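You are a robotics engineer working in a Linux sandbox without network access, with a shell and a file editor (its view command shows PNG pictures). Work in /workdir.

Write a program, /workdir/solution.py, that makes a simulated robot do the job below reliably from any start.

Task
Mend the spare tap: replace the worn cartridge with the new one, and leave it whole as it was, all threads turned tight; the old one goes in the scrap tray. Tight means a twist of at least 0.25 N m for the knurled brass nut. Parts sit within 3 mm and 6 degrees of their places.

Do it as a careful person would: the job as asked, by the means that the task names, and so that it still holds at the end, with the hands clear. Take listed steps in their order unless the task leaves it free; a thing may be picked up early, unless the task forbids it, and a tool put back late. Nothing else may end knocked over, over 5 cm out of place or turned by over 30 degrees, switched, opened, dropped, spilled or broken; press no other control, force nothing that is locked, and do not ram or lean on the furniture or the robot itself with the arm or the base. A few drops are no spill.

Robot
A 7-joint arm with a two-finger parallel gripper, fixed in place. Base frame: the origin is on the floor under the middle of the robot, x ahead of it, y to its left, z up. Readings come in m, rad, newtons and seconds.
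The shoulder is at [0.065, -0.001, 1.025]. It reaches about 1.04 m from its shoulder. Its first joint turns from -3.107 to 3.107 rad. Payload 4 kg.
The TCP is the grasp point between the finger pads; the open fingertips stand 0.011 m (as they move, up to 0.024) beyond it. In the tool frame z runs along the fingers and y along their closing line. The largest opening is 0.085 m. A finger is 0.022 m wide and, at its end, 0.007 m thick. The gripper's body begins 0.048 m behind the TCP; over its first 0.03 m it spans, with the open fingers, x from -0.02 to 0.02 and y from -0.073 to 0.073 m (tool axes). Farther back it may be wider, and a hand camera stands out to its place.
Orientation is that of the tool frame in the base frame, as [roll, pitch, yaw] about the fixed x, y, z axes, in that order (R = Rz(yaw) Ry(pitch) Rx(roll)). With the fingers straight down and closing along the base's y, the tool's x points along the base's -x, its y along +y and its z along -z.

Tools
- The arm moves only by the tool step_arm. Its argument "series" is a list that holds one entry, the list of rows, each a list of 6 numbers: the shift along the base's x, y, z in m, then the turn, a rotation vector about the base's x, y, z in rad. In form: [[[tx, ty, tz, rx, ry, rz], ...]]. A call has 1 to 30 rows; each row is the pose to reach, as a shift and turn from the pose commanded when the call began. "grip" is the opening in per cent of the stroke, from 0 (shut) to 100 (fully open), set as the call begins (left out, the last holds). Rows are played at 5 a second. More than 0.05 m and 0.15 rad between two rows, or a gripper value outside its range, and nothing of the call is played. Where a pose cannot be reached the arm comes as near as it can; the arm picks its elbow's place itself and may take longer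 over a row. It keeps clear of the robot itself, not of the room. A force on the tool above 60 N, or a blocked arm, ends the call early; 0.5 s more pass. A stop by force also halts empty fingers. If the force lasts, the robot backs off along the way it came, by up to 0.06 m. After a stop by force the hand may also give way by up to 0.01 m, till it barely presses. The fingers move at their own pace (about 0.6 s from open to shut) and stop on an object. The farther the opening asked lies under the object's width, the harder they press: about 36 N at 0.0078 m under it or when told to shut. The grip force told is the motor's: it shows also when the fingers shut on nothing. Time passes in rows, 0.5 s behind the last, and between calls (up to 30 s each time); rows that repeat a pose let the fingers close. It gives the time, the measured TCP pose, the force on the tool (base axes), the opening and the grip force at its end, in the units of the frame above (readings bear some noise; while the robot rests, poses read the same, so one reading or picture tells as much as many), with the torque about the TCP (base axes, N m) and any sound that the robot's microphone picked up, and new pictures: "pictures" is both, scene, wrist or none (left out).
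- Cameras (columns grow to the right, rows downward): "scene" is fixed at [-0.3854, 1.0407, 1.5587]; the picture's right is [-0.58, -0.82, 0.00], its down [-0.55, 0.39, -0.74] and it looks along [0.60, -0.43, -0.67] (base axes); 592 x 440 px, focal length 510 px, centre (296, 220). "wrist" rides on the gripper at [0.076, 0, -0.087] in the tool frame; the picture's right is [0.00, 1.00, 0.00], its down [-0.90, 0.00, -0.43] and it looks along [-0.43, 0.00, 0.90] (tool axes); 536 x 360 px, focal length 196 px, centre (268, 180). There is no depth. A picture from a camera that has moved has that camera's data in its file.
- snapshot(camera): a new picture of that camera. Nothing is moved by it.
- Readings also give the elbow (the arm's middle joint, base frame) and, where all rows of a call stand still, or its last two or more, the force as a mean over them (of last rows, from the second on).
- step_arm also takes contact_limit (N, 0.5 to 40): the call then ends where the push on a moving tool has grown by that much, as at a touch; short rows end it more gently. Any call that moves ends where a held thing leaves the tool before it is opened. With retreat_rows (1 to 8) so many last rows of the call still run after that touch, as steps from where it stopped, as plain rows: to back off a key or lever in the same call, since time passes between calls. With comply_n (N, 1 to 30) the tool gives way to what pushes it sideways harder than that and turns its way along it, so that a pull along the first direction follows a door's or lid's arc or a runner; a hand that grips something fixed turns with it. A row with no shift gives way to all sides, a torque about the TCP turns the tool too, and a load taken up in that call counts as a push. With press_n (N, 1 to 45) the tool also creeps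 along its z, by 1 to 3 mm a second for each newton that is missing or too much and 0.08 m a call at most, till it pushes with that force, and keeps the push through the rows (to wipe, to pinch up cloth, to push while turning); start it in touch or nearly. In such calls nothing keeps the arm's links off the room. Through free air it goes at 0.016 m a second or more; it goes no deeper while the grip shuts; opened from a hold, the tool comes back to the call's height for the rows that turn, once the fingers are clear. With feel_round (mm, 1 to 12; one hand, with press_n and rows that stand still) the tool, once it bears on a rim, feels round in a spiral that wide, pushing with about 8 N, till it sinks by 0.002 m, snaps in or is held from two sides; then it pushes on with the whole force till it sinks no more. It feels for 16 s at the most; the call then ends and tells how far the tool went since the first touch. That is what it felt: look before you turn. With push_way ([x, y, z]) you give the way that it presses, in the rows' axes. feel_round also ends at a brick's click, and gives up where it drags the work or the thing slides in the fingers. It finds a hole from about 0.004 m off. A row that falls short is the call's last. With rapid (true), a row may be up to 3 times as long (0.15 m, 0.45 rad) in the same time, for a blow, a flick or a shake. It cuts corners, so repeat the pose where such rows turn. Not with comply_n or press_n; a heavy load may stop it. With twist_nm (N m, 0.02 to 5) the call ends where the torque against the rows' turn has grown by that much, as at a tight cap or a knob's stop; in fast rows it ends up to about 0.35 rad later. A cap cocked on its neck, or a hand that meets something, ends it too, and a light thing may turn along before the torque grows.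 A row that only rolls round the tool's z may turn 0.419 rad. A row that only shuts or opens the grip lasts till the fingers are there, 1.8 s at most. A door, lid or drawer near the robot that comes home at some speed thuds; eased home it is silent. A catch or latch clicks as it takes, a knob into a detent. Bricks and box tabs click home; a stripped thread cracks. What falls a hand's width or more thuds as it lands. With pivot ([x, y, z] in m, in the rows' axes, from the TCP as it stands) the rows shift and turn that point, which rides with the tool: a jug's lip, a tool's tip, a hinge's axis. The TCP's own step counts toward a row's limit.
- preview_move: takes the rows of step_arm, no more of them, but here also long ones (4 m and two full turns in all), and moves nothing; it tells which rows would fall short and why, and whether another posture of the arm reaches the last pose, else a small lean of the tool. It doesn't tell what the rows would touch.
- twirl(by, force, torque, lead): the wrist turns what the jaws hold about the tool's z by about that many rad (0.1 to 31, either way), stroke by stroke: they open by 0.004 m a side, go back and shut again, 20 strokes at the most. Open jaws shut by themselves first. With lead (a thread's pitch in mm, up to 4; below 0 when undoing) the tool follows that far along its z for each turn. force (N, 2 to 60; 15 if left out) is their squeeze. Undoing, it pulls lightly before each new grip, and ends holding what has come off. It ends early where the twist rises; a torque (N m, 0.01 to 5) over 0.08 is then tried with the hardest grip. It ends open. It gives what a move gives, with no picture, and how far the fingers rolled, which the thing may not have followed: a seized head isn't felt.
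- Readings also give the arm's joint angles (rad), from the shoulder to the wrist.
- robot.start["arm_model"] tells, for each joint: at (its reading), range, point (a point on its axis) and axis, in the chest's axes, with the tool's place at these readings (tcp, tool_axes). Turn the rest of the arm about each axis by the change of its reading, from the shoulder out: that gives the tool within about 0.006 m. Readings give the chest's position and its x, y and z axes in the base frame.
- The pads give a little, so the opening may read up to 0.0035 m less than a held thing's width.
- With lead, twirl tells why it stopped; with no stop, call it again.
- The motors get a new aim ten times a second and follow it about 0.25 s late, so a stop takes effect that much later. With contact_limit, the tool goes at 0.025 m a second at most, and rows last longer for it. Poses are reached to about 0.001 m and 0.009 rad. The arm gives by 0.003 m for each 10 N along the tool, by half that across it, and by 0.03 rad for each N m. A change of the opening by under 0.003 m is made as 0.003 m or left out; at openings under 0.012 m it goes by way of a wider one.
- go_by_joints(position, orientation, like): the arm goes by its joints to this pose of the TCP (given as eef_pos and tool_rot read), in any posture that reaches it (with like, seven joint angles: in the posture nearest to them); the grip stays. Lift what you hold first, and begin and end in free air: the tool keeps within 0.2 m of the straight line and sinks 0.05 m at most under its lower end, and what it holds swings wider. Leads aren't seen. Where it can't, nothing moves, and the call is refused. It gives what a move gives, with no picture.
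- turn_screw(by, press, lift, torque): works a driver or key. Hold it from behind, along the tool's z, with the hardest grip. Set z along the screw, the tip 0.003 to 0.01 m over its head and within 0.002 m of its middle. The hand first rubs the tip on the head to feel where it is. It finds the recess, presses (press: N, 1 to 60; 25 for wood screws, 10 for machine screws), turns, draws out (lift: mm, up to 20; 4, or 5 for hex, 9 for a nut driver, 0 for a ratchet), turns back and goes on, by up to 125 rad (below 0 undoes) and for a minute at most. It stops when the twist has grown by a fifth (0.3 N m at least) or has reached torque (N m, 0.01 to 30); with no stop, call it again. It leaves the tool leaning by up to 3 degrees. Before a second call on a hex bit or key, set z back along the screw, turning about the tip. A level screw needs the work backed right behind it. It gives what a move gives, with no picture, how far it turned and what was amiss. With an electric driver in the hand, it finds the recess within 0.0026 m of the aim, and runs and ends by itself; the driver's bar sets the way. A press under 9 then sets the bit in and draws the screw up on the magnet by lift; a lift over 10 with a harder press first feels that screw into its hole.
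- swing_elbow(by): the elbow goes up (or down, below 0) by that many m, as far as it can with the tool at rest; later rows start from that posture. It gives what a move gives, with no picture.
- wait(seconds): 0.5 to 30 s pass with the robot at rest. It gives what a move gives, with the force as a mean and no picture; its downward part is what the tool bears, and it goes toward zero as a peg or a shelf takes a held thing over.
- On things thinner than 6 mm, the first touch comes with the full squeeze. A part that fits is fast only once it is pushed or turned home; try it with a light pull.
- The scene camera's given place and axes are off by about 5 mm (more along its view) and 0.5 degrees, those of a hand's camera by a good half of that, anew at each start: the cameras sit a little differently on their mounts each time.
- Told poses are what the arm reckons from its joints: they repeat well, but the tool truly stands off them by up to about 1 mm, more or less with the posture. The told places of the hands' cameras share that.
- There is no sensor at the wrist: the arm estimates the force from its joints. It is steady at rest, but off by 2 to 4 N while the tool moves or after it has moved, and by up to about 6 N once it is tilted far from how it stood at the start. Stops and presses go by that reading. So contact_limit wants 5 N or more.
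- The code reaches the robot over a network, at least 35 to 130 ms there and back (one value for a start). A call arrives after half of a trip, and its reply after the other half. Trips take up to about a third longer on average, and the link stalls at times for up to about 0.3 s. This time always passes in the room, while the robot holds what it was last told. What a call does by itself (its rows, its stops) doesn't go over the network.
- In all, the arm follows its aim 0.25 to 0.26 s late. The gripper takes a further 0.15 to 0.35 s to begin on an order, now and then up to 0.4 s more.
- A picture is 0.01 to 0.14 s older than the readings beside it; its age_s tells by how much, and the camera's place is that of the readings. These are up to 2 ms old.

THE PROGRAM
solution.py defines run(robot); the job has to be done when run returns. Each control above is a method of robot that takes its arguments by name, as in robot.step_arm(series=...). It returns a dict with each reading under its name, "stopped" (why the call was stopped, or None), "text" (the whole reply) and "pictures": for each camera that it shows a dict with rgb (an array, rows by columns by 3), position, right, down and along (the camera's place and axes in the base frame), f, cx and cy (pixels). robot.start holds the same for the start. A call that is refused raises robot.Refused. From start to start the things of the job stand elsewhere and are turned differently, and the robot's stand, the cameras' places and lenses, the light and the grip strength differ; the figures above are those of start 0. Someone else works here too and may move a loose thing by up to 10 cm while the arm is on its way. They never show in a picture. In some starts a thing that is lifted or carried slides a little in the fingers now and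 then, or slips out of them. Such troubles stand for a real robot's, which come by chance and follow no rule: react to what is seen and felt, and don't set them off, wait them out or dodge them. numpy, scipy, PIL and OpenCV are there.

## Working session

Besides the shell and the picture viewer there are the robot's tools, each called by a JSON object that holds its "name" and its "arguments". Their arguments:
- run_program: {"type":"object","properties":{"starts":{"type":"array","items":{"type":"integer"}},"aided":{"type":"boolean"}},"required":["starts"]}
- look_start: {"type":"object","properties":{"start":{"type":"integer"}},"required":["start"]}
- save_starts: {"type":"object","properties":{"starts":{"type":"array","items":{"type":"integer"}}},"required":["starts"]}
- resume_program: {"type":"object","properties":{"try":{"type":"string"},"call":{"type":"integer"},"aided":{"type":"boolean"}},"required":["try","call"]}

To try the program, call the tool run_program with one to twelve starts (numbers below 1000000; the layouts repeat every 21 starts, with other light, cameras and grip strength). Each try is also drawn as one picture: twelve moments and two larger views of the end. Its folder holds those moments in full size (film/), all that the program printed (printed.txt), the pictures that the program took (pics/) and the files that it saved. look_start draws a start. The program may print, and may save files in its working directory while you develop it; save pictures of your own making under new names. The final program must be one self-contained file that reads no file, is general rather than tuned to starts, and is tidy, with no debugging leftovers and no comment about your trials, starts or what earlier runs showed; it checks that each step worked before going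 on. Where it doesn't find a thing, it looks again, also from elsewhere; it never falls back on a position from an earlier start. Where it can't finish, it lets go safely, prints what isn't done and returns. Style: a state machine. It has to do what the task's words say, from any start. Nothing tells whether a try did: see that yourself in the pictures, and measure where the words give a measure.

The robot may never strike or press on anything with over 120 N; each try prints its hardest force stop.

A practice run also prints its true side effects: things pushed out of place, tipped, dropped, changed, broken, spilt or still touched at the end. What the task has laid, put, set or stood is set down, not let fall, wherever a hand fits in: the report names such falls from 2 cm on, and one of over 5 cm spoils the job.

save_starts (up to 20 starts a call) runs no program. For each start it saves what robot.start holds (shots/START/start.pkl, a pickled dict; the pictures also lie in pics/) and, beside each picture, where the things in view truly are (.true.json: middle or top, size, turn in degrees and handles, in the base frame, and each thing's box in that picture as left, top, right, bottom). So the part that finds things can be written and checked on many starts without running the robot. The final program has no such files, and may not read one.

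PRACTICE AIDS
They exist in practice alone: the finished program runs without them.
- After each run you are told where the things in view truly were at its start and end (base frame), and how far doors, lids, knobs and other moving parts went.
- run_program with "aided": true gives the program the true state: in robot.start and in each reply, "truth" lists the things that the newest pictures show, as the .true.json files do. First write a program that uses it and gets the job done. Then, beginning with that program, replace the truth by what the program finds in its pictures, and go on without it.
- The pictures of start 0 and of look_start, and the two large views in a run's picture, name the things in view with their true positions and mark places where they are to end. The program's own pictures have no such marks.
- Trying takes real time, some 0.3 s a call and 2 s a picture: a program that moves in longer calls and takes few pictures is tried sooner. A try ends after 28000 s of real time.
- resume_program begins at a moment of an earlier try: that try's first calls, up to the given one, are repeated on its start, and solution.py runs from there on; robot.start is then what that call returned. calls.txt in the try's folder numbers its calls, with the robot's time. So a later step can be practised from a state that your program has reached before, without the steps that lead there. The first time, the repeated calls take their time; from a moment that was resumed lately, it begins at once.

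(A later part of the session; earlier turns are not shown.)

```bash
cd /workdir && sed -n 1,420p dev.py
```

```text
"""Mend the spare tap: take it apart, scrap the worn cartridge and rebuild it round the new one.

The job is a state machine (class Job). Things are found by matching their outlines and colours
in the wrist camera's pictures; seats are found by touch. Lengths are in m, angles in rad.
"""
import math
from collections import Counter
from dataclasses import dataclass, field, replace
from enum import Enum, auto

import cv2
import numpy as np
from scipy.optimize import least_squares
from scipy.spatial.transform import Rotation

UP = np.array([0.0, 0.0, 1.0])
TABLE = 0.74                # height of the table top
CRUISE = TABLE + 0.23       # TCP height at which a held part clears the tap
SHOULDER = np.array([0.06, 0.0, 1.025])
WRIST = 0.31                # from the TCP back to the wrist
REACH = 0.725               # from the shoulder to the wrist
STROKE = 0.085              # widest opening of the fingers
FINGERTIP = 0.023           # how far nearly shut fingers stand beyond the TCP
PITCH = 0.0015              # of the nut's thread
THREAD = 8 * math.pi        # turning from snug to off
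TORQUES = 4 * (0.35,) + 3 * (0.3,)      # N m for the nut: over the 0.25 asked for, and less once the fingers slip
BOARD = 0.036               # thickness of the tap's board
BOARD_CORNERS = np.array([[-.075, -.065, 0], [.165, -.065, 0], [.165, .065, 0], [-.075, .065, 0]])
UPRIGHT, LYING, INVERTED = 0.0, math.pi / 2, math.pi
SURE = 0.30                 # score from which a match is believed
LIKELY = 0.24               # from which it is worth a closer look
FAINT = 0.18                # and from which it confirms what is already known
NEARBY = 0.015              # how far round its known place a close look searches for a thing


class Mishap(Exception):
    """A step went wrong; the job can go on after a fresh look."""


class Stuck(Exception):
    """The job cannot go on."""


# ---------------------------------------------------------------- shapes of the tap and its parts

@dataclass(frozen=True, eq=False)
class Shape:
    """A thing described about its axis, with heights counted from its foot."""
    drums: tuple = ()       # solid cylinders: radius, bottom, top
    rings: tuple = ()       # circular edges: radius, height
    colours: tuple = ()     # circles on coloured faces: colour, radius, height
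    lines: tuple = ()       # straight edges, x pointing ahead: two ends
    axes: np.ndarray = field(default_factory=lambda: np.eye(3))     # how it is turned and
    foot: np.ndarray = field(default_factory=lambda: np.zeros(3))   # shifted from its anchor

    def raised(self, by):
        return Shape(tuple((r, low + by, high + by) for r, low, high in self.drums),
                     tuple((r, z + by) for r, z in self.rings),
                     tuple((name, r, z + by) for name, r, z in self.colours),
                     tuple((a + by * UP, b + by * UP) for a, b in self.lines))

    def under(self, top):
        """This shape with another on it, whose colours are the ones that show."""
        return Shape(self.drums + top.drums, self.rings + top.rings, top.colours, self.lines + top.lines)

    @property
    def top(self):
        return max(z * self.axes[2, 2] for _, z in self.rings) + self.foot[2]

    def showing(self, points, eye):
        """Which of its own points are not behind one of its drums, for an eye given from its anchor."""
        ray = (eye - self.foot) @ self.axes - points + 1e-9
        nearest = -(points * ray)[:, :2].sum(1) / (ray[:, :2] ** 2).sum(1)
        behind = np.zeros(len(points), bool)
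        for radius, low, high in self.drums:
            ends = [np.maximum((z - points[:, 2]) / ray[:, 2], 0) for z in (low + .0003, high - .0012)]
            enter, leave = np.sort(ends, axis=0)
            passing = points + ray * np.clip(nearest, enter, leave)[:, None]
            behind |= (leave > 0) & (np.hypot(passing[:, 0], passing[:, 1]) < radius - .0003)
        return ~behind

    def outline(self, eye, spacing=.002):
        """Points and tangents of the edges and silhouettes that an eye sees, all given from the anchor."""
        pieces = [circle(r, z, spacing) for r, z in self.rings] + [segment(a, b, spacing) for a, b in self.lines]
        own_eye = (eye - self.foot) @ self.axes
        away, bearing = math.hypot(*own_eye[:2]), math.atan2(own_eye[1], own_eye[0])
        for radius, low, high in self.drums:
            for side in (-1, 1) if away > 1.3 * radius else ():
                foot = radius * ahead(bearing + side * math.acos(radius / away))
                foreshortened = np.linalg.norm(own_eye - high * UP) / away
                pieces.append(segment(foot + low * UP, foot + high * UP, spacing * foreshortened))
        points, tangents = (np.vstack(x) for x in zip(*pieces))
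        seen = self.showing(points, eye)
        return self.foot + points[seen] @ self.axes.T, tangents[seen] @ self.axes.T

    def patches(self, eye):
        """The coloured faces that an eye sees, as a colour and points."""
        for name, radius, z in self.colours:
            points = circle(radius, z, radius / 2)[0]
            points = points[self.showing(points, eye)]
            if len(points):
                yield name, self.foot + points @ self.axes.T


@dataclass(frozen=True, eq=False)
class Part:
    name: str
    shape: Shape
    toppled: Shape          # its looks from the side and from below
    width: float
    seat: float             # height of its foot over the table when it is home on the tap
    grip: float             # height of the TCP over its foot when it is held upright
    waist: float            # how far from its foot it is gripped when it has toppled
    proud: float = 0.0      # how far it rests above its seat until it is pressed or screwed home
    squeeze: float = 0.0    # opening to ask for when gripping it
    room: float = 0.018     # extra opening with which the fingers go round it
    press_gap: float = 0.0  # opening with which the fingertips press it home, if it snaps on

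    @property
    def height(self):
        return self.shape.top

    def waist_height(self, tilt):
        return {UPRIGHT: self.waist, LYING: self.width / 2, INVERTED: self.height - self.waist}[tilt]

    def resting(self, tilt, heading, twist=0.0):
        """Its shape when tipped toward heading, anchored on the table under its waist."""
        if tilt == UPRIGHT:
            return self.shape
        axes = Rotation.from_euler('ZYZ', [heading, tilt, twist]).as_matrix()
        return replace(self.toppled, axes=axes, foot=self.waist_height(tilt) * UP - self.waist * axes[:, 2])


def mirrored(x0, z0, x1, z1, y):
    return tuple(((x0, side, z0), (x1, side, z1)) for side in (-y, y))


CARTRIDGE = Shape(((.0174, 0, .038), (.0123, .038, .046), (.006, .046, .071)),
                  ((.0174, 0), (.0174, .038), (.0123, .046), (.006, .071)))
BLUE_CARTRIDGE = replace(CARTRIDGE, colours=(('blue', .0175, .024), ('blue', .015, .038), ('blue', .009, .046)))
RING = Shape(((.018, 0, .004),), ((.018, .001), (.018, .004), (.013, .004)), (('red', .0155, .004),))
NUT_TOP = Shape(((.0243, 0, .029),), ((.0243, 0), (.0243, .029), (.0125, .0298)),
                (('brass', .016, .0298), ('brass', .021, .0298)))
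NUT_SIDE = NUT_TOP.under(Shape(rings=((.021, 0),), colours=(('brass', .0244, .015), ('brass', .017, 0))))
DOME_TOP = Shape(((.028, 0, .0365), (.0245, .0365, .0415)), ((.028, 0), (.028, .0365), (.0105, .043)),
                 (('grey', .015, .043), ('grey', .02, .043)))
DOME_SIDE = DOME_TOP.under(Shape(rings=((.0255, 0),)))
HUB_TOP = Shape(rings=((.01775, .025), (.006, .0255)), colours=(('dot', .0035, .0255), ('grey', .012, .025)))
HUB = Shape(((.022, 0, .020), (.01775, .020, .025)), ((.022, 0), (.022, .020))).under(HUB_TOP)
HANDLE = Shape(lines=mirrored(.028, .0235, .080, .032, .006))
HUB_SIDE = HUB.under(HANDLE).under(Shape(rings=((.0065, 0),)))

WORN = Part('worn cartridge', CARTRIDGE, CARTRIDGE, width=.0347, seat=.104, grip=.053, waist=.019)
NEW = Part('new cartridge', BLUE_CARTRIDGE, BLUE_CARTRIDGE, width=.0347, seat=.104, grip=.053, waist=.019)
WASHER = Part('washer', RING, RING, width=.036, seat=.142, grip=.0235, waist=.002, squeeze=.033, room=.009)
NUT = Part('nut', NUT_TOP, NUT_SIDE, width=.0485, seat=.1207, grip=.0253, waist=.016, proud=.006)
DOME = Part('dome', DOME_TOP, DOME_SIDE, width=.056, seat=.118, grip=.037, waist=.019, proud=.0015, press_gap=.022)
LEVER = Part('lever', HUB, HUB_SIDE, width=.044, seat=.161, grip=.025, waist=.001, proud=.0015, press_gap=.014)
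BODY = Shape(((.026, .036, .120), (.021, .120, .132)), ((.026, .120), (.021, .132), (.01775, .132)))
SPOUT = Shape(lines=mirrored(.04, .083, .14, .118, .011) + mirrored(-.07, .036, .15, .036, .064)
              + (((-.075, -.06, .036), (-.075, .06, .036)),))
AS_FOUND = [WORN, WASHER, NUT, DOME, LEVER]
MENDED = [NEW, WASHER, NUT, DOME, LEVER]


def tap_shape(stack, proud=0.0):
    """The tap with these parts on it, the last of them by proud above its seat."""
    shape = BODY
    for part in stack:
        shape = shape.under(part.shape.raised(part.seat + proud * (part is stack[-1])))
    return shape


# ---------------------------------------------------------------- geometry

def wrap(angle):
    return (angle + math.pi) % (2 * math.pi) - math.pi


def ahead(heading):
    return np.array([math.cos(heading), math.sin(heading), 0.0])


def at_height(point, z):
    return np.array([point[0], point[1], z])


def apart(a, b):
    """Level distance."""
    return np.linalg.norm((a - b)[..., :2], axis=-1)


def azimuth(point):
    return math.atan2(point[1] - SHOULDER[1], point[0] - SHOULDER[0])


def spin(angle):
    return np.array([ahead(angle), ahead(angle + math.pi / 2), UP]).T


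def frame(heading, lean=0.0):
    """Tool axes with the camera's side toward heading and the fingers leaning that way from straight down."""
    cos, sin = math.cos(lean), math.sin(lean)
    return spin(heading) @ [[cos, 0, sin], [0, -1, 0], [sin, 0, -cos]]


def wrist_offset(point, heading, lean):
    return point - WRIST * frame(heading, lean)[:, 2] - SHOULDER


def within_reach(point, heading, lean=0.0):
    """The point, drawn toward the robot as far as the arm needs it."""
    wrist = wrist_offset(point, heading, lean)
    excess = 1 - math.sqrt(REACH ** 2 - wrist[2] ** 2) / math.hypot(*wrist[:2])
    return point - max(excess, 0) * at_height(wrist, 0)


def from_segment(points, a, b):
    """Level distance of points from the segment a-b."""
    along, offset = (b - a)[..., :2], (points - a)[..., :2]
    share = np.clip((offset * along).sum(-1) / ((along * along).sum(-1) + 1e-12), 0, 1)
    return apart(offset, share[..., None] * along)


def circle(radius, z, spacing):
    """Points and tangents."""
    a = np.linspace(0, 2 * math.pi, max(8, int(2 * math.pi * radius / spacing)), endpoint=False)
    return np.c_[radius * np.cos(a), radius * np.sin(a), np.full(len(a), z)], np.c_[-np.sin(a), np.cos(a), 0 * a]


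def segment(a, b, spacing):
    """Points and tangents."""
    along = np.subtract(b, a)
    length = np.linalg.norm(along)
    n = max(2, int(length / spacing))
    return a + np.outer((np.arange(n) + .5) / n, along), np.tile(along / length, (n, 1))


# ---------------------------------------------------------------- seeing

def ramp(x, zero, one):
    return np.clip((x - zero) / (one - zero), 0, 1)


def sample(image, pixels):
    """The image's values at any array of pixel positions; zero outside it."""
    flat = np.ascontiguousarray(pixels.reshape(-1, 2), 'f4')
    padded = np.pad(flat, ((0, -len(flat) % 1024), (0, 0))).reshape(-1, 1024, 2)
    values = cv2.remap(image, padded, None, cv2.INTER_LINEAR).reshape(-1, *image.shape[2:])
    return values[:len(flat)].reshape(pixels.shape[:-1] + image.shape[2:])


def white_balance(picture):
    """What to add to the logarithms of red, green and blue to give the table's wood its usual colour."""
    r, g, b = np.log(cv2.GaussianBlur(picture['rgb'].astype('f4'), (0, 0), 1) + 4).transpose(2, 0, 1)
    wood = (r - b > .45) & (r - g < .6) & (g > 3.9)
    if wood.mean() < .02:
        return np.zeros(3)
    return np.array([.27 - np.median((r - g)[wood]), 0, np.median((g - b)[wood]) - .42])


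@dataclass
class Match:
    score: float
    point: np.ndarray       # where the shape's anchor is
    turn: float             # how far it had to be turned about the vertical


class Camera:
    """A picture's projection, with a correction of the camera's mount (shift and turn in its own axes)."""

    def __init__(self, picture, mount):
        axes = np.c_[picture['right'], picture['down'], picture['along']]
        self.eye = np.array(picture['position']) + axes @ mount[:3]
        self.axes = axes @ Rotation.from_rotvec(mount[3:]).as_matrix()
        self.focal = picture['f']
        self.centre = np.array([picture['cx'], picture['cy']]) - .5

    def project(self, points):
        local = (points - self.eye) @ self.axes
        return self.centre + self.focal * local[..., :2] / np.maximum(local[..., 2:], 1e-3)


class View(Camera):
    """A picture prepared for matching shapes in it."""

    def __init__(self, picture, mount, balance):
        super().__init__(picture, mount)
        self.picture = picture
        rgb = cv2.GaussianBlur(picture['rgb'].astype('f4'), (0, 0), .7)
        brightness = cv2.GaussianBlur(rgb, (0, 0), 5).mean(2, keepdims=True) + 20
        gx, gy = (cv2.Scharr(rgb, -1, *way) / (32 * brightness) for way in ((1, 0), (0, 1)))
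        self.gradients = np.dstack([(gx * gx).sum(2), (gx * gy).sum(2), (gy * gy).sum(2)])
        r, g, b = (np.log(rgb + 4) + balance.astype('f4')).transpose(2, 0, 1)
        self.colours = {
            'red': ramp(r - g, .5, .8) * ramp(g - b, .5, .3),
            'blue': ramp(b - r, .3, .7),
            'brass': np.maximum(ramp(g - b, .7, 1.05), ramp(rgb[..., 1], 200, 240)),
            'grey': ramp(np.abs(r - b), .55, .3),
            'dot': np.maximum(ramp(r - g, .25, .5) * ramp(g - b, .35, .2), ramp(b - r, .15, .45)),
            'wood': ramp(r - b, .2, .6) * ramp(r - g, .6, .5) * ramp(g, 3.4, 3.7),
        }

    def colour(self, name, points):
        return sample(self.colours[name], self.project(points))

    def wood_round(self, point):
        """The share of wood that shows a hand's width round a point."""
        return self.colour('wood', point + circle(.11, 0, .02)[0]).mean()

    def normals(self, points, tangents):
        pixels = self.project(points)
        along = self.project(points + 1e-4 * tangents) - pixels
        return pixels, along[..., ::-1] * [-1, 1] / np.maximum(np.linalg.norm(along, axis=-1, keepdims=True), 1e-9)

    def edges(self, pixels, normals):
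        """The contrast across the normals, and how much that looks like an edge running this way (0 to 1)."""
        xx, xy, yy = np.moveaxis(sample(self.gradients, pixels), -1, 0)
        nx, ny = normals[..., 0], normals[..., 1]
        across = np.maximum(nx * nx * xx + 2 * nx * ny * xy + ny * ny * yy, 0)
        clean = np.maximum(np.sqrt(across) - np.sqrt(np.maximum(xx + yy - across, 0)), 0)
        return np.sqrt(across), clean / (clean + .05)

    def nearest_edges(self, points, tangents, slack):
        """For each outline point the edge beside it: its pixel, its normal and its weight."""
        pixels, normals = self.normals(points, tangents)
        offsets = np.arange(-4, 4.1, .5)
        contrast, likeness = self.edges(pixels[:, None] + offsets[:, None] * normals[:, None], normals[:, None])
        before, middle, after = contrast[:, :-2], contrast[:, 1:-1], contrast[:, 2:]
        peak = (middle > before) & (middle >= after)
        where = offsets[1:-1] + peak * .25 * (after - before) / np.maximum(2 * middle - before - after, 1e-9)
        weight = peak * likeness[:, 1:-1] * np.exp(-.5 * (where / slack) ** 2)
        best = np.arange(len(points)), weight.argmax(1)
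        return pixels + where[best][:, None] * normals, normals, weight[best]

    def align(self, points, tangents, pose, spread):
        """Draw an outline onto the picture's edges; returns the parameters and a score.

        pose maps parameters, which start at zero and may vary by about spread, to an origin and axes.
        """
        def posed(q):
            origin, axes = pose(q)
            return origin + points @ axes.T, tangents @ axes.T

        def miss(q):
            return ((self.project(posed(q)[0]) - targets) * normals).sum(1)

        q, spread = np.zeros(len(spread)), np.array(spread)
        for slack in (2, 1.5, 1.2, 1, .8, .8, .7, .7, .7):
            targets, normals, weight = self.nearest_edges(*posed(q), slack)
            now = miss(q)
            slope = np.stack([(miss(q + .01 * step) - now) / .01 for step in np.diag(spread)], 1)
            weighted = slope.T * weight / 2
            q = q - spread * np.linalg.solve(weighted @ slope + np.eye(len(q)), weighted @ now + q / spread)
        return q, weight.mean()

    def tint(self, shape, anchors):
        """For each place of the anchor, how well the shape's coloured faces show their colours (0 to 1)."""
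        shares = [self.colour(name, anchors[:, None] + points).mean(1)
                  for name, points in shape.patches(self.eye - anchors.mean(0))]
        return np.mean(shares, 0) if shares else np.ones(len(anchors))

    def match(self, shape, anchor, play):
        """Fit a shape that is very near anchor, at a height that is known to about play."""
        round_about = abs(shape.axes[2, 2]) > .9 and not shape.lines
        q, score = self.align(*shape.outline(self.eye - anchor), lambda q: (anchor + q[:3], spin(q[3])),
                              (.005, .005, play, 1e-6 if round_about else .1))
        tint = self.tint(replace(shape, axes=spin(q[3]) @ shape.axes), anchor + q[None, :3])[0]
        return Match(score * (.4 + .6 * tint), anchor + q[:3], q[3])

    def scan(self, shape, centre, reach):
        """The likeliest places of a shape within reach of centre, as a rough score and an anchor."""
        step = 1.4 * (self.eye[2] - centre[2] - shape.top) / self.focal
        n = int(reach / step) + 1
        grid = centre + step * np.dstack([*np.mgrid[-n:n + 1, -n:n + 1], np.zeros((2 * n + 1, 2 * n + 1))])
        scores = np.zeros(grid.shape[:2], 'f4')
        for i in range(0, len(grid), 32):
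            for j in range(0, len(grid), 32):
                tile = np.s_[i:i + 32, j:j + 32]
                anchors = grid[tile].reshape(-1, 3)
                if reach > NEARBY and self.wood_round(anchors.mean(0)) < .1:
                    continue
                tint = self.tint(shape, anchors)
                if reach <= NEARBY or tint.max() > .15:
                    points, tangents = shape.outline(self.eye - anchors.mean(0), 4 * step)
                    likeness = self.edges(*self.normals(anchors[:, None] + points, tangents))[1].mean(1)
                    scores[tile] = (likeness * (.4 + .6 * tint)).reshape(scores[tile].shape)
        peaks = np.argwhere(scores == cv2.dilate(scores, np.ones((5, 5))))
        return [(scores[i, j], grid[i, j]) for i, j in peaks[np.argsort(-scores[tuple(peaks.T)])[:6]]]

    def search(self, shape, centre, reach, play):
        """The best match of a shape within reach of centre."""
        return max((self.match(shape, anchor, play) for _, anchor in self.scan(shape, centre, reach)),
                   key=lambda found: found.score)

    def heading(self, shape, foot, around=0.0, span=math.pi):
        """The turn about its axis at which a shape of straight edges fits best."""
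        angles = around + np.arange(-span, span, .006)
        turns = Rotation.from_rotvec(np.outer(angles, UP)).as_matrix().transpose(0, 2, 1)
        points, tangents = shape.outline(self.eye - foot, .003)
        scores = self.edges(*self.normals(foot + points @ turns, tangents @ turns))[1].mean(1)
        return angles[np.convolve(scores, np.ones(5), 'same').argmax()]

    def tray(self):
        """The middle of the red tray's floor, or None."""
        cell = .004
        xs = np.arange(-.6, .6, cell)
        grid = at_height(self.eye, TABLE + .025) + np.dstack([*np.meshgrid(xs, xs), np.zeros((len(xs), len(xs)))])
        red = cv2.morphologyEx((self.colour('red', grid) > .4).astype('u1'), cv2.MORPH_OPEN, np.ones((3, 3)))
        for blob in sorted(cv2.findContours(red, cv2.RETR_EXTERNAL, cv2.CHAIN_APPROX_SIMPLE)[0],
                           key=cv2.contourArea, reverse=True):
            (column, row), sides, _ = cv2.minAreaRect(blob)
            if .085 < min(sides) * cell < .14 and .115 < max(sides) * cell < .175:
                return at_height(grid[round(row), round(column)], TABLE + .004)
        return None


@dataclass
class Rest:
    """How a loose part rests."""
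```

```bash
cd /workdir && sed -n 420,880p dev.py
```

```text
    """How a loose part rests."""
    point: np.ndarray       # on its support, under its waist
    tilt: float = UPRIGHT
    heading: float = 0.0    # of its top if it lies on its side, else of the lever's handle
    score: float = 0.0


def stances(part, toppled):
    """The tilts, headings and twists in which to look for a part."""
    found = [(UPRIGHT, 0.0, 0.0)]
    if toppled and part is not WASHER:
        headings = np.linspace(-math.pi, math.pi, 30, endpoint=False)
        found += [(LYING, heading, twist) for heading in headings for twist in ((-1.3, 1.3) if part is LEVER else (0,))]
        if part is LEVER:
            found += [(INVERTED, heading, math.pi) for heading in headings]
        elif part in (NUT, DOME):
            found.append((INVERTED, 0.0, 0.0))
    return found


def find_rest(view, part, centre, reach, toppled=False, credit=lambda point: 1):
    """The likeliest way in which a part rests near centre; credit weighs the places."""
    rough = sorted(((score * credit(anchor), anchor, stance) for stance in stances(part, toppled)
                    for score, anchor in view.scan(part.resting(*stance), centre, reach)), key=lambda x: -x[0])
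    rests = []
    for tilt in (UPRIGHT, LYING, INVERTED):
        for _, anchor, stance in [x for x in rough if x[2][0] == tilt][:12]:
            found = view.match(part.resting(*stance), anchor, .002 if part in (NEW, WORN) else .001)
            rests.append(Rest(found.point, tilt, stance[1] + found.turn, found.score * credit(found.point)))
    rest = max(rests, key=lambda rest: rest.score)
    if part is LEVER and rest.tilt == UPRIGHT:
        rest.heading = view.heading(HANDLE, rest.point)
    return rest


@dataclass
class Hold:
    """How a part sits in the fingers, and how it will rest when set down with the tool leaning by lean."""
    foot: np.ndarray        # the point of its support under it then, in the tool's frame
    lean: float = 0.0
    twist: float = 0.0      # the part's heading less the tool's
    tilt: float = UPRIGHT
    toppled: bool = False   # it was taken up from its side or its head

    @property
    def fit_for_tap(self):
        return self.lean < .2 and not self.toppled

    @property
    def axes(self):
        return frame(0, self.lean).T @ spin(self.twist)

    def shifted(self, change):
        """After a shift in the tool's frame and a lean and twist about the middle of the pads."""
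        pads = np.array([0, 0, .012])
        turn = frame(0, self.lean + change[3]).T @ frame(0, self.lean)
        return Hold(pads + change[:3] + turn @ (self.foot - pads), self.lean + change[3], self.twist + change[4])

    def tcp(self, foot, heading):
        """Where the TCP must be for the part to rest at foot."""
        return foot - frame(heading, self.lean) @ self.foot


def measure_hold(view, part, guess, tcp, tool):
    """The part's pose in the fingers, starting from a guess, and the fit's score."""
    shape = part.shape.under(HANDLE) if part is LEVER else part.shape
    spread = (.002, .0007, .002, .04, .08 if part is LEVER else 1e-6)
    fits = []
    for x, z in ((0, 0), (0, .003), (.002, 0), (-.002, 0), (0, .006), (0, -.003)):
        start = guess.shifted([x, 0, z, 0, 0])

        def pose(change):
            hold = start.shifted(change)
            return tcp + tool @ hold.foot, tool @ hold.axes

        origin, axes = pose(np.zeros(5))
        points, tangents = shape.outline((view.eye - origin) @ axes, .0015)
        local = start.foot + points @ start.axes.T
        clear = (np.abs(local[:, 1]) < part.width / 2 - .003) | (np.abs(local[:, 2] - .008) > .018)
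        change, score = view.align(points[clear], tangents[clear], pose, spread)
        fits.append((start.shifted(change), score))
    return max(fits, key=lambda fit: fit[1])


def fit_mount(views, tap, play):
    """The tap's axis and the camera's mount on which all views of the whole tap agree, or None."""
    middle = (LEVER.seat + LEVER.height) * UP
    hubs = [view.match(HUB_TOP.raised(LEVER.seat), view.search(tap_shape(AS_FOUND), tap, NEARBY, play).point, play)
            for view in views]
    sights = [(view.picture, view.project(hub.point + middle)) for view, hub in zip(views, hubs) if hub.score > .2]
    if len(sights) < len(views) - 1:
        return None

    def misfit(x):
        misses = [Camera(picture, x[2:]).project(at_height(x, TABLE) + middle) - pixel for picture, pixel in sights]
        return np.r_[np.concatenate(misses) / .25, x[2:] / [.002, .002, .004, .005, .005, .005]]

    fit = least_squares(misfit, np.r_[tap[:2], np.zeros(6)], x_scale=.001)
    return (at_height(fit.x, TABLE), fit.x[2:]) if np.abs(fit.fun).max() < 5 else None


# ---------------------------------------------------------------- moving

class Arm:
    """The robot's calls, keeping track of the commanded pose."""

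    def __init__(self, robot):
        self.robot = robot
        self.load = None        # the part that ought to be in the fingers
        self.load_gap = 0.0
        self.heard = ''
        self.take_reading(robot.start)
        self.sync()

    def take_reading(self, reply):
        self.reply = reply
        self.tcp = np.array(reply['eef_pos'], float)
        self.tool = Rotation.from_euler('xyz', reply['tool_rot']).as_matrix()
        self.wrist_roll = reply['joint angles'][6]
        self.heard += ''.join(line for line in reply['text'].splitlines() if line.startswith('heard'))

    def sync(self):
        """Take the measured pose for the commanded one."""
        self.point, self.axes = self.tcp, self.tool
        rough = azimuth(self.tcp) + self.wrist_roll
        self.heading = rough + wrap(math.atan2(self.tool[0, 1], -self.tool[1, 1]) - rough)
        self.lean = math.atan2(self.tool[2, 0], -self.tool[2, 2])

    def pinches(self):
        return self.reply['finger_gap'] > .005 and self.reply['finger_force'] > 4

    def holds_load(self):
        return self.load is not None and self.pinches() and self.reply['finger_gap'] > self.load_gap - .003

    def play(self, rows, gap=None, **options):
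        """Play rows; returns whether they ended at a touch that was asked for."""
        if gap is not None:
            options['grip'] = float(np.clip(100 * gap / STROKE, 0, 100))
        self.take_reading(self.robot.step_arm(series=[[list(map(float, row)) for row in rows]], **options))
        stopped = self.reply['stopped']
        if self.load and not self.holds_load():
            raise Mishap(f'the {self.load.name} slipped out of the fingers')
        if stopped and 'contact_limit' not in options:
            raise Mishap(f'the arm was stopped: {stopped}')
        return bool(stopped)

    def move(self, point=None, heading=None, lean=None, step=.04, hold=0, **options):
        """Go straight to a pose; returns whether a touch ended the move."""
        start = np.r_[self.point, self.heading, self.lean]
        goal = np.r_[self.point if point is None else point, self.heading if heading is None else heading,
                     self.lean if lean is None else lean]
        way = goal - start
        n = max(1, math.ceil(max(np.linalg.norm(way[:3]) / step, np.abs(way[3:]).sum() / .12)))
        poses = list(np.linspace(start, goal, n + 1)[1:]) + [goal] * hold
        while poses:
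            batch, poses = poses[:24], poses[24:]
            rows = [np.r_[pose[:3] - self.point, Rotation.from_matrix(frame(*pose[3:]) @ self.axes.T).as_rotvec()]
                    for pose in batch]
            if np.linalg.norm(rows[0][3:]) > .14:
                rows.insert(0, rows[0] / 2)
            if self.play(rows, **options):
                self.point = start[:3] + way[:3] * ((self.tcp - start[:3]) @ way[:3]) / (way[:3] @ way[:3])
                return True
            self.point, (self.heading, self.lean) = batch[-1][:3], batch[-1][3:]
            self.axes = frame(self.heading, self.lean)
            if 'out of reach' in self.reply['text']:
                self.sync()
        return False

    def move_exactly(self, point, heading=None, lean=None, **options):
        """Go to a pose in free air and correct what the arm falls short of it."""
        heading, lean = self.heading if heading is None else heading, self.lean if lean is None else lean
        self.move(point, heading, lean, hold=1, **options)
        for _ in range(2):
            if np.linalg.norm(self.tcp - point) < .0005 and np.abs(self.tool - frame(heading, lean)).max() < .005:
                break
            self.sync()
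            self.move(point, heading, lean, hold=1)
        if np.linalg.norm(self.tcp - point) > .003:
            raise Mishap('the arm does not reach its aim')

    def touch(self, point, force=6):
        """Go slowly toward a point; returns whether something was met."""
        return self.move(point, step=.003, contact_limit=force)

    def feel_for_hole(self):
        """Move a held part round on the rim that it bears on till it sinks in."""
        self.take_reading(self.robot.step_arm(series=[[[0.0] * 6] * 5], press_n=8, feel_round=4))
        self.sync()

    def rise(self, z=CRUISE):
        """Straight up as far as the arm's reach allows, then up and inward."""
        for level in (TABLE + .10, z):
            if self.point[2] < min(level, z) - .002:
                self.move(within_reach(at_height(self.point, min(level, z)), self.heading, self.lean))

    def travel(self, point, heading, lean=0.0, gap=None):
        """Go to a pose over the top of everything."""
        heading = azimuth(point) + wrap(heading - azimuth(point))
        point = within_reach(point, heading, lean)
        if apart(point, self.point) > .02 or abs(heading - self.heading) + abs(lean - self.lean) > .2:
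            self.rise()
            if point[2] < CRUISE:
                self.move(within_reach(at_height(point, CRUISE), heading, lean), heading, lean, gap=gap)
        self.move(point, heading, lean, hold=1, gap=gap)

    def jump(self, point, heading, lean):
        """Go to a pose in the elbow-up posture that all the work is done in."""
        angles = Rotation.from_matrix(frame(heading, lean)).as_euler('xyz')
        self.take_reading(self.robot.go_by_joints(
            position=point.tolist(), orientation=angles.tolist(),
            like=[azimuth(point), .6, 0, 1.2, 0, 1.3, wrap(heading - azimuth(point))]))
        self.sync()

    def roll(self, angle, rise=0.0, gap=None):
        """Turn the upright tool about its axis, anticlockwise from above; a new opening is set first."""
        n = max(1, math.ceil(abs(angle) / .22))
        rows = np.outer(np.arange(1, n + 1) / n, [0, 0, rise, 0, 0, angle])
        self.play([np.zeros(6)] * (0 if gap is None else 3) + list(rows), gap)
        self.point, self.heading = self.point + rise * UP, self.heading + angle
        self.axes = spin(angle) @ self.axes
        if 'out of reach' in self.reply['text']:
            self.sync()

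    def twirl(self, angle, torque):
        """Screw the nut on by at most angle; returns after what angle it took the torque, or None."""
        self.take_reading(self.robot.twirl(by=angle, force=30, torque=torque, lead=1000 * PITCH))
        self.sync()
        return abs(self.reply['fingers rolled']) if 'rose to the torque' in (self.reply['stopped'] or '') else None

    def set_gap(self, gap):
        self.load = None
        self.play([np.zeros(6)], gap)

    def grasp(self, part, anyhow=False):
        self.set_gap(part.squeeze)
        if not self.pinches() or abs(self.reply['finger_gap'] - part.width) > (.04 if anyhow else .003):
            raise Mishap(f'the fingers missed the {part.name}')
        self.load, self.load_gap = part, min(part.width, self.reply['finger_gap'])

    def picture(self):
        return self.robot.snapshot(camera='wrist')['pictures']['wrist']


# ---------------------------------------------------------------- the table and what stands on it

@dataclass
class Grasp:
    tcp: np.ndarray
    heading: float
    lean: float
    gap: float              # the opening with which to go round the part
    hold: Hold


def grasp_for(part, rest, heading, lean, room):
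    """The grasp of a resting part from a given side; None where the fingers cannot take it that way."""
    tool, gap = frame(heading, lean), part.width + room
    twist = wrap(rest.heading - heading)
    askew = abs(wrap(2 * twist)) / 2
    if rest.tilt == UPRIGHT:
        if lean < 0 or part is LEVER and askew > .7:
            return None
        foot = np.array([0, 0, part.grip])
        if lean:
            corner_to_foot = [min(.007, .75 * part.height), 0, -min(part.grip - FINGERTIP, .012)]
            foot = np.array([-.011, 0, FINGERTIP]) + frame(0, lean).T @ corner_to_foot
        return Grasp(rest.point - tool @ foot, heading, lean, gap, Hold(foot, lean, twist if part is LEVER else 0))
    if part is LEVER and abs(askew - (rest.tilt - LYING)) > .15:
        return None
    pads, tilt, release = np.array([0, 0, .012]), rest.tilt, lean
    if lean <= 0 and part is not WORN and (rest.tilt == INVERTED or abs(twist) < .3):
        tilt, release = rest.tilt - LYING, min(lean + math.pi / 2, 1.2)
        twist = math.pi / 2 if tilt == UPRIGHT else 0
    if rest.tilt == LYING and askew > .15:
        gap = STROKE
    foot = pads - part.waist_height(tilt) * frame(0, release).T @ UP
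    return Grasp(rest.point + part.waist_height(rest.tilt) * UP - tool @ pads, heading, lean, gap,
                 Hold(foot, release, twist, tilt, toppled=True))


class Bench:
    """What is known of where things are, and where the hand has room."""
    CELL = .005

    def __init__(self):
        self.tap = None         # the tap's axis, at table height
        self.spout = None       # the spout's heading
        self.handle = None      # the lever's heading while it is on the tap
        self.tray = None
        self.stack = list(AS_FOUND)
        self.loose = {}         # how each part rests that is off the tap
        self.misses = []        # places where the part that is sought has not been found
        self.bumps = []         # headings from which the hand has met something on its way to that part
        xs = np.arange(-1.2, 1.2, self.CELL)
        self.cells = np.dstack([*np.meshgrid(xs, xs), np.full((len(xs), len(xs)), TABLE)])
        self.bare = np.zeros(self.cells.shape[:2], bool)
        self.from_edge = None   # maps of the distance from the table's edge
        self.from_tall = None   # and from unknown things on it, which may be tall

    def distances(self, free):
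        return cv2.distanceTransform(free.astype('u1'), cv2.DIST_L2, 5) * self.CELL

    def read(self, chart, points):
        return sample(chart, (points[..., :2] - self.cells[0, 0, :2]) / self.CELL)

    def chart_table(self, views):
        bare = np.any([view.colour('wood', self.cells) > .55 for view in views], 0).astype('u1')
        self.bare = cv2.morphologyEx(bare, cv2.MORPH_CLOSE, np.ones((3, 3))) > 0
        broad = cv2.morphologyEx(self.bare.astype('u1'), cv2.MORPH_OPEN, np.ones((7, 7)))
        rim = max(cv2.findContours(broad, cv2.RETR_EXTERNAL, cv2.CHAIN_APPROX_SIMPLE)[0], key=cv2.contourArea)
        table = cv2.fillConvexPoly(np.zeros_like(bare), cv2.convexHull(rim), 1) > 0
        self.bare &= table
        self.from_edge = self.distances(table)
        unknown = table & ~self.bare & (apart(self.cells, self.loose[NEW].point) > .12)
        for a, b, half, _ in self.obstacles():
            unknown &= from_segment(self.cells, a, b) > half + .04
        self.from_tall = self.distances(cv2.morphologyEx(unknown.astype('u1'), cv2.MORPH_OPEN, np.ones((7, 7))) == 0)

    def rule_out(self, spot):
        self.bare &= apart(self.cells, spot) > .03

    def on_board(self, point):
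        local = (point - self.tap) @ spin(self.spout)
        return bool(np.all((BOARD_CORNERS[0] < local)[:2] & (local < BOARD_CORNERS[2])[:2]))

    def find(self, view, part, centre, reach, toppled):
        """The likeliest way in which a part rests near centre, given what else is known."""
        others = [(tap_shape(self.stack), self.tap)]
        others += [(other.shape, rest.point) for other, rest in self.loose.items() if other is not part]

        def credit(point):
            if self.read(self.from_edge, point) == 0 or self.on_board(point) != (point[2] > TABLE + BOARD / 2):
                return 0
            middle = point + part.height / 2 * UP
            hidden = not all(shape.showing(middle[None] - at, view.eye - at)[0] for shape, at in others)
            return .5 ** hidden * .7 ** sum(apart(point, miss) < NEARBY for miss in self.misses)

        return find_rest(view, part, centre, reach, toppled, credit)

    def obstacles(self, but=None):
        """Upright walls: two ends, half the thickness and the height."""
        along, corners = ahead(self.spout), self.tap + BOARD_CORNERS @ spin(self.spout).T
        walls = [(self.tap, self.tap, .034, .18), (self.tap, self.tap + .17 * along, .014, .135),
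                 (self.tap - .01 * along, self.tap + .10 * along, .065, BOARD), (self.tray, self.tray, .08, .03)]
        walls += [(corners[i - 1], corners[i], .002, BOARD) for i in range(4)]
        for part, rest in self.loose.items():
            if part is not but:
                walls.append((rest.point, rest.point, part.width / 2, part.height + .005))
                if part is LEVER:
                    walls.append((rest.point, rest.point + .08 * ahead(rest.heading), .008, .035))
        return walls

    def ease(self, part, tcp, heading, lean, gap, twist=0.0):
        """How well a pose suits the hand: its room up to 3 cm, with a clash or an overreach counting hard."""
        knobs = [(x, gap / 2 + .004, .012, .005) for x in (-.008, .008)]
        knobs += [(0, gap / 2 + .02, -.025, .016), (0, .055, -.058, .022), (.076, .025, -.08, .028)]
        knobs += [(0, 0, -back, .05) for back in (.10, .16, .22, .28)]
        knobs = [(x, side * y, z, radius) for x, y, z, radius in knobs for side in (-1, 1)]
        if part is LEVER:
            knobs += [(*(frame(0, lean).T @ (out * ahead(twist) + .005 * UP)), .008) for out in (.045, .08)]
        knobs = np.array(knobs)
        points, radii = tcp + knobs[:, :3] @ frame(heading, lean).T, knobs[:, 3]
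        heights = points[:, 2] - TABLE - .01 - radii * abs(math.sin(lean))
        a, b, half, top = (np.array(column)[:, None] for column in zip(*self.obstacles(part)))
        room = min(np.maximum(from_segment(points, a, b) - half - radii, 3 * (heights - top)).min(),
                   (self.read(self.from_tall, points) - radii + .2 * heights - .02).min())
        stretch = np.linalg.norm(wrist_offset(tcp, heading, lean))
        return min(room, 4 * room, .03) - 5 * max(stretch - .70, .29 - stretch, 0)

    def best_grasp(self, part):
        """Straight from above and roomy if it can be; a toppled part so that it can be turned back up."""
        rest = self.loose[part]
        outward = azimuth(rest.point)
        turns = [*np.linspace(-2.2, 2.2, 23)] + [np.clip(wrap(rest.heading + k * math.pi / 2 - outward), -2.85, 2.85)
                                                 for k in range(4)]

        def worth(grasp):
            hold = grasp.hold
            twist = abs(wrap(rest.heading - grasp.heading))
            value = self.ease(part, grasp.tcp, grasp.heading, grasp.lean, grasp.gap, hold.twist)
            value -= .002 * abs(grasp.heading - outward) + .008 * (grasp.gap < part.width + part.room)
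            value -= .03 * sum(abs(wrap(grasp.heading - bump)) < .4 for bump in self.bumps)
            if rest.tilt == LYING:
                value -= .05 * abs(wrap(2 * twist))
            elif part is LEVER and rest.tilt == UPRIGHT:
                value -= .015 * twist
            if hold.tilt < rest.tilt:
                return value - .02 * grasp.lean
            return value - (.04 if grasp.lean or hold.toppled else 0) - .02 * abs(grasp.lean)

        grasps = (grasp_for(part, rest, outward + turn, lean, room)
                  for lean in (-.37, -.18, 0, *np.arange(.3, 1.21, .1)) for turn in turns for room in (part.room, .009))
        return max(filter(None, grasps), key=worth)

    def best_heading(self, part, hold, foot):
        """How well a held part can be set down at foot, and the hand's heading for it."""
        def worth(heading):
            return (self.ease(part, hold.tcp(foot, heading), heading, hold.lean, part.width + part.room, hold.twist)
                    - .002 * abs(heading - azimuth(foot)))

        widest = 2.2 if hold.lean < .2 else .8
        return max((worth(heading), heading) for heading in azimuth(foot) + np.linspace(-widest, widest, 17))

    def free_spot(self, part, hold, near):
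        """A roomy place on the bare table, well away from its edge, and the hand's heading for it."""
        free = self.bare.copy()
        for a, b, half, _ in self.obstacles(part):
            free &= from_segment(self.cells, a, b) > half
        room, radius = self.distances(free), apart(self.cells, SHOULDER)
        from_tap = from_segment(self.cells, self.tap, self.tap + .17 * ahead(self.spout))
        worth = (np.min([room, from_tap - .05, self.from_tall - .05], 0).clip(max=.09 if part is LEVER else .065)
                 + .25 * self.from_edge.clip(max=.24) - .03 * apart(self.cells, near) - .1 * (radius - .62).clip(0))
        usable = (radius < .68) & (radius > .36) & (room > .04)
        spots, worth = self.cells[::3, ::3][usable[::3, ::3]], worth[::3, ::3][usable[::3, ::3]]
        if not len(spots):
            raise Stuck(f'there is no room to set the {part.name} down')
        options = [(worth[i], *self.best_heading(part, hold, spots[i]), spots[i]) for i in np.argsort(-worth)[:120]]
        _, _, heading, spot = max(options, key=lambda option: option[0] + 2 * min(option[1], .02) + .2 * option[1])
        return spot, heading


# ---------------------------------------------------------------- the job

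class State(Enum):
    SURVEY = auto()
    CALIBRATE = auto()
    CHOOSE = auto()
    TAKE_OFF = auto()
    UNSCREW = auto()
    PICK_UP = auto()
    SET_DOWN = auto()
    SCRAP = auto()
    FIT = auto()
    TIGHTEN = auto()
    PRESS = auto()
    INSPECT = auto()
    RECOVER = auto()
    GIVE_UP = auto()
    LEAVE = auto()
    END = auto()


class Job:
    """Each state is the method of its name, which returns the next state."""

    def __init__(self, robot):
        self.robot = robot
        self.arm = Arm(robot)
        self.bench = Bench()
        self.mount = np.zeros(6)    # correction of the wrist camera's mount
        self.balance = None         # and of its colours
        self.far_views = []         # the overviews, first the one that showed the tap
        self.part = None            # the part being worked on
        self.hold = None
        self.home = list(AS_FOUND)  # parts on the tap that are known to be seated and fast
        self.undone = 0.0           # how far the nut is turned back from snug
        self.fallen = set()         # loose parts that may not be upright
        self.scrapped = False
        self.visits = Counter()
```

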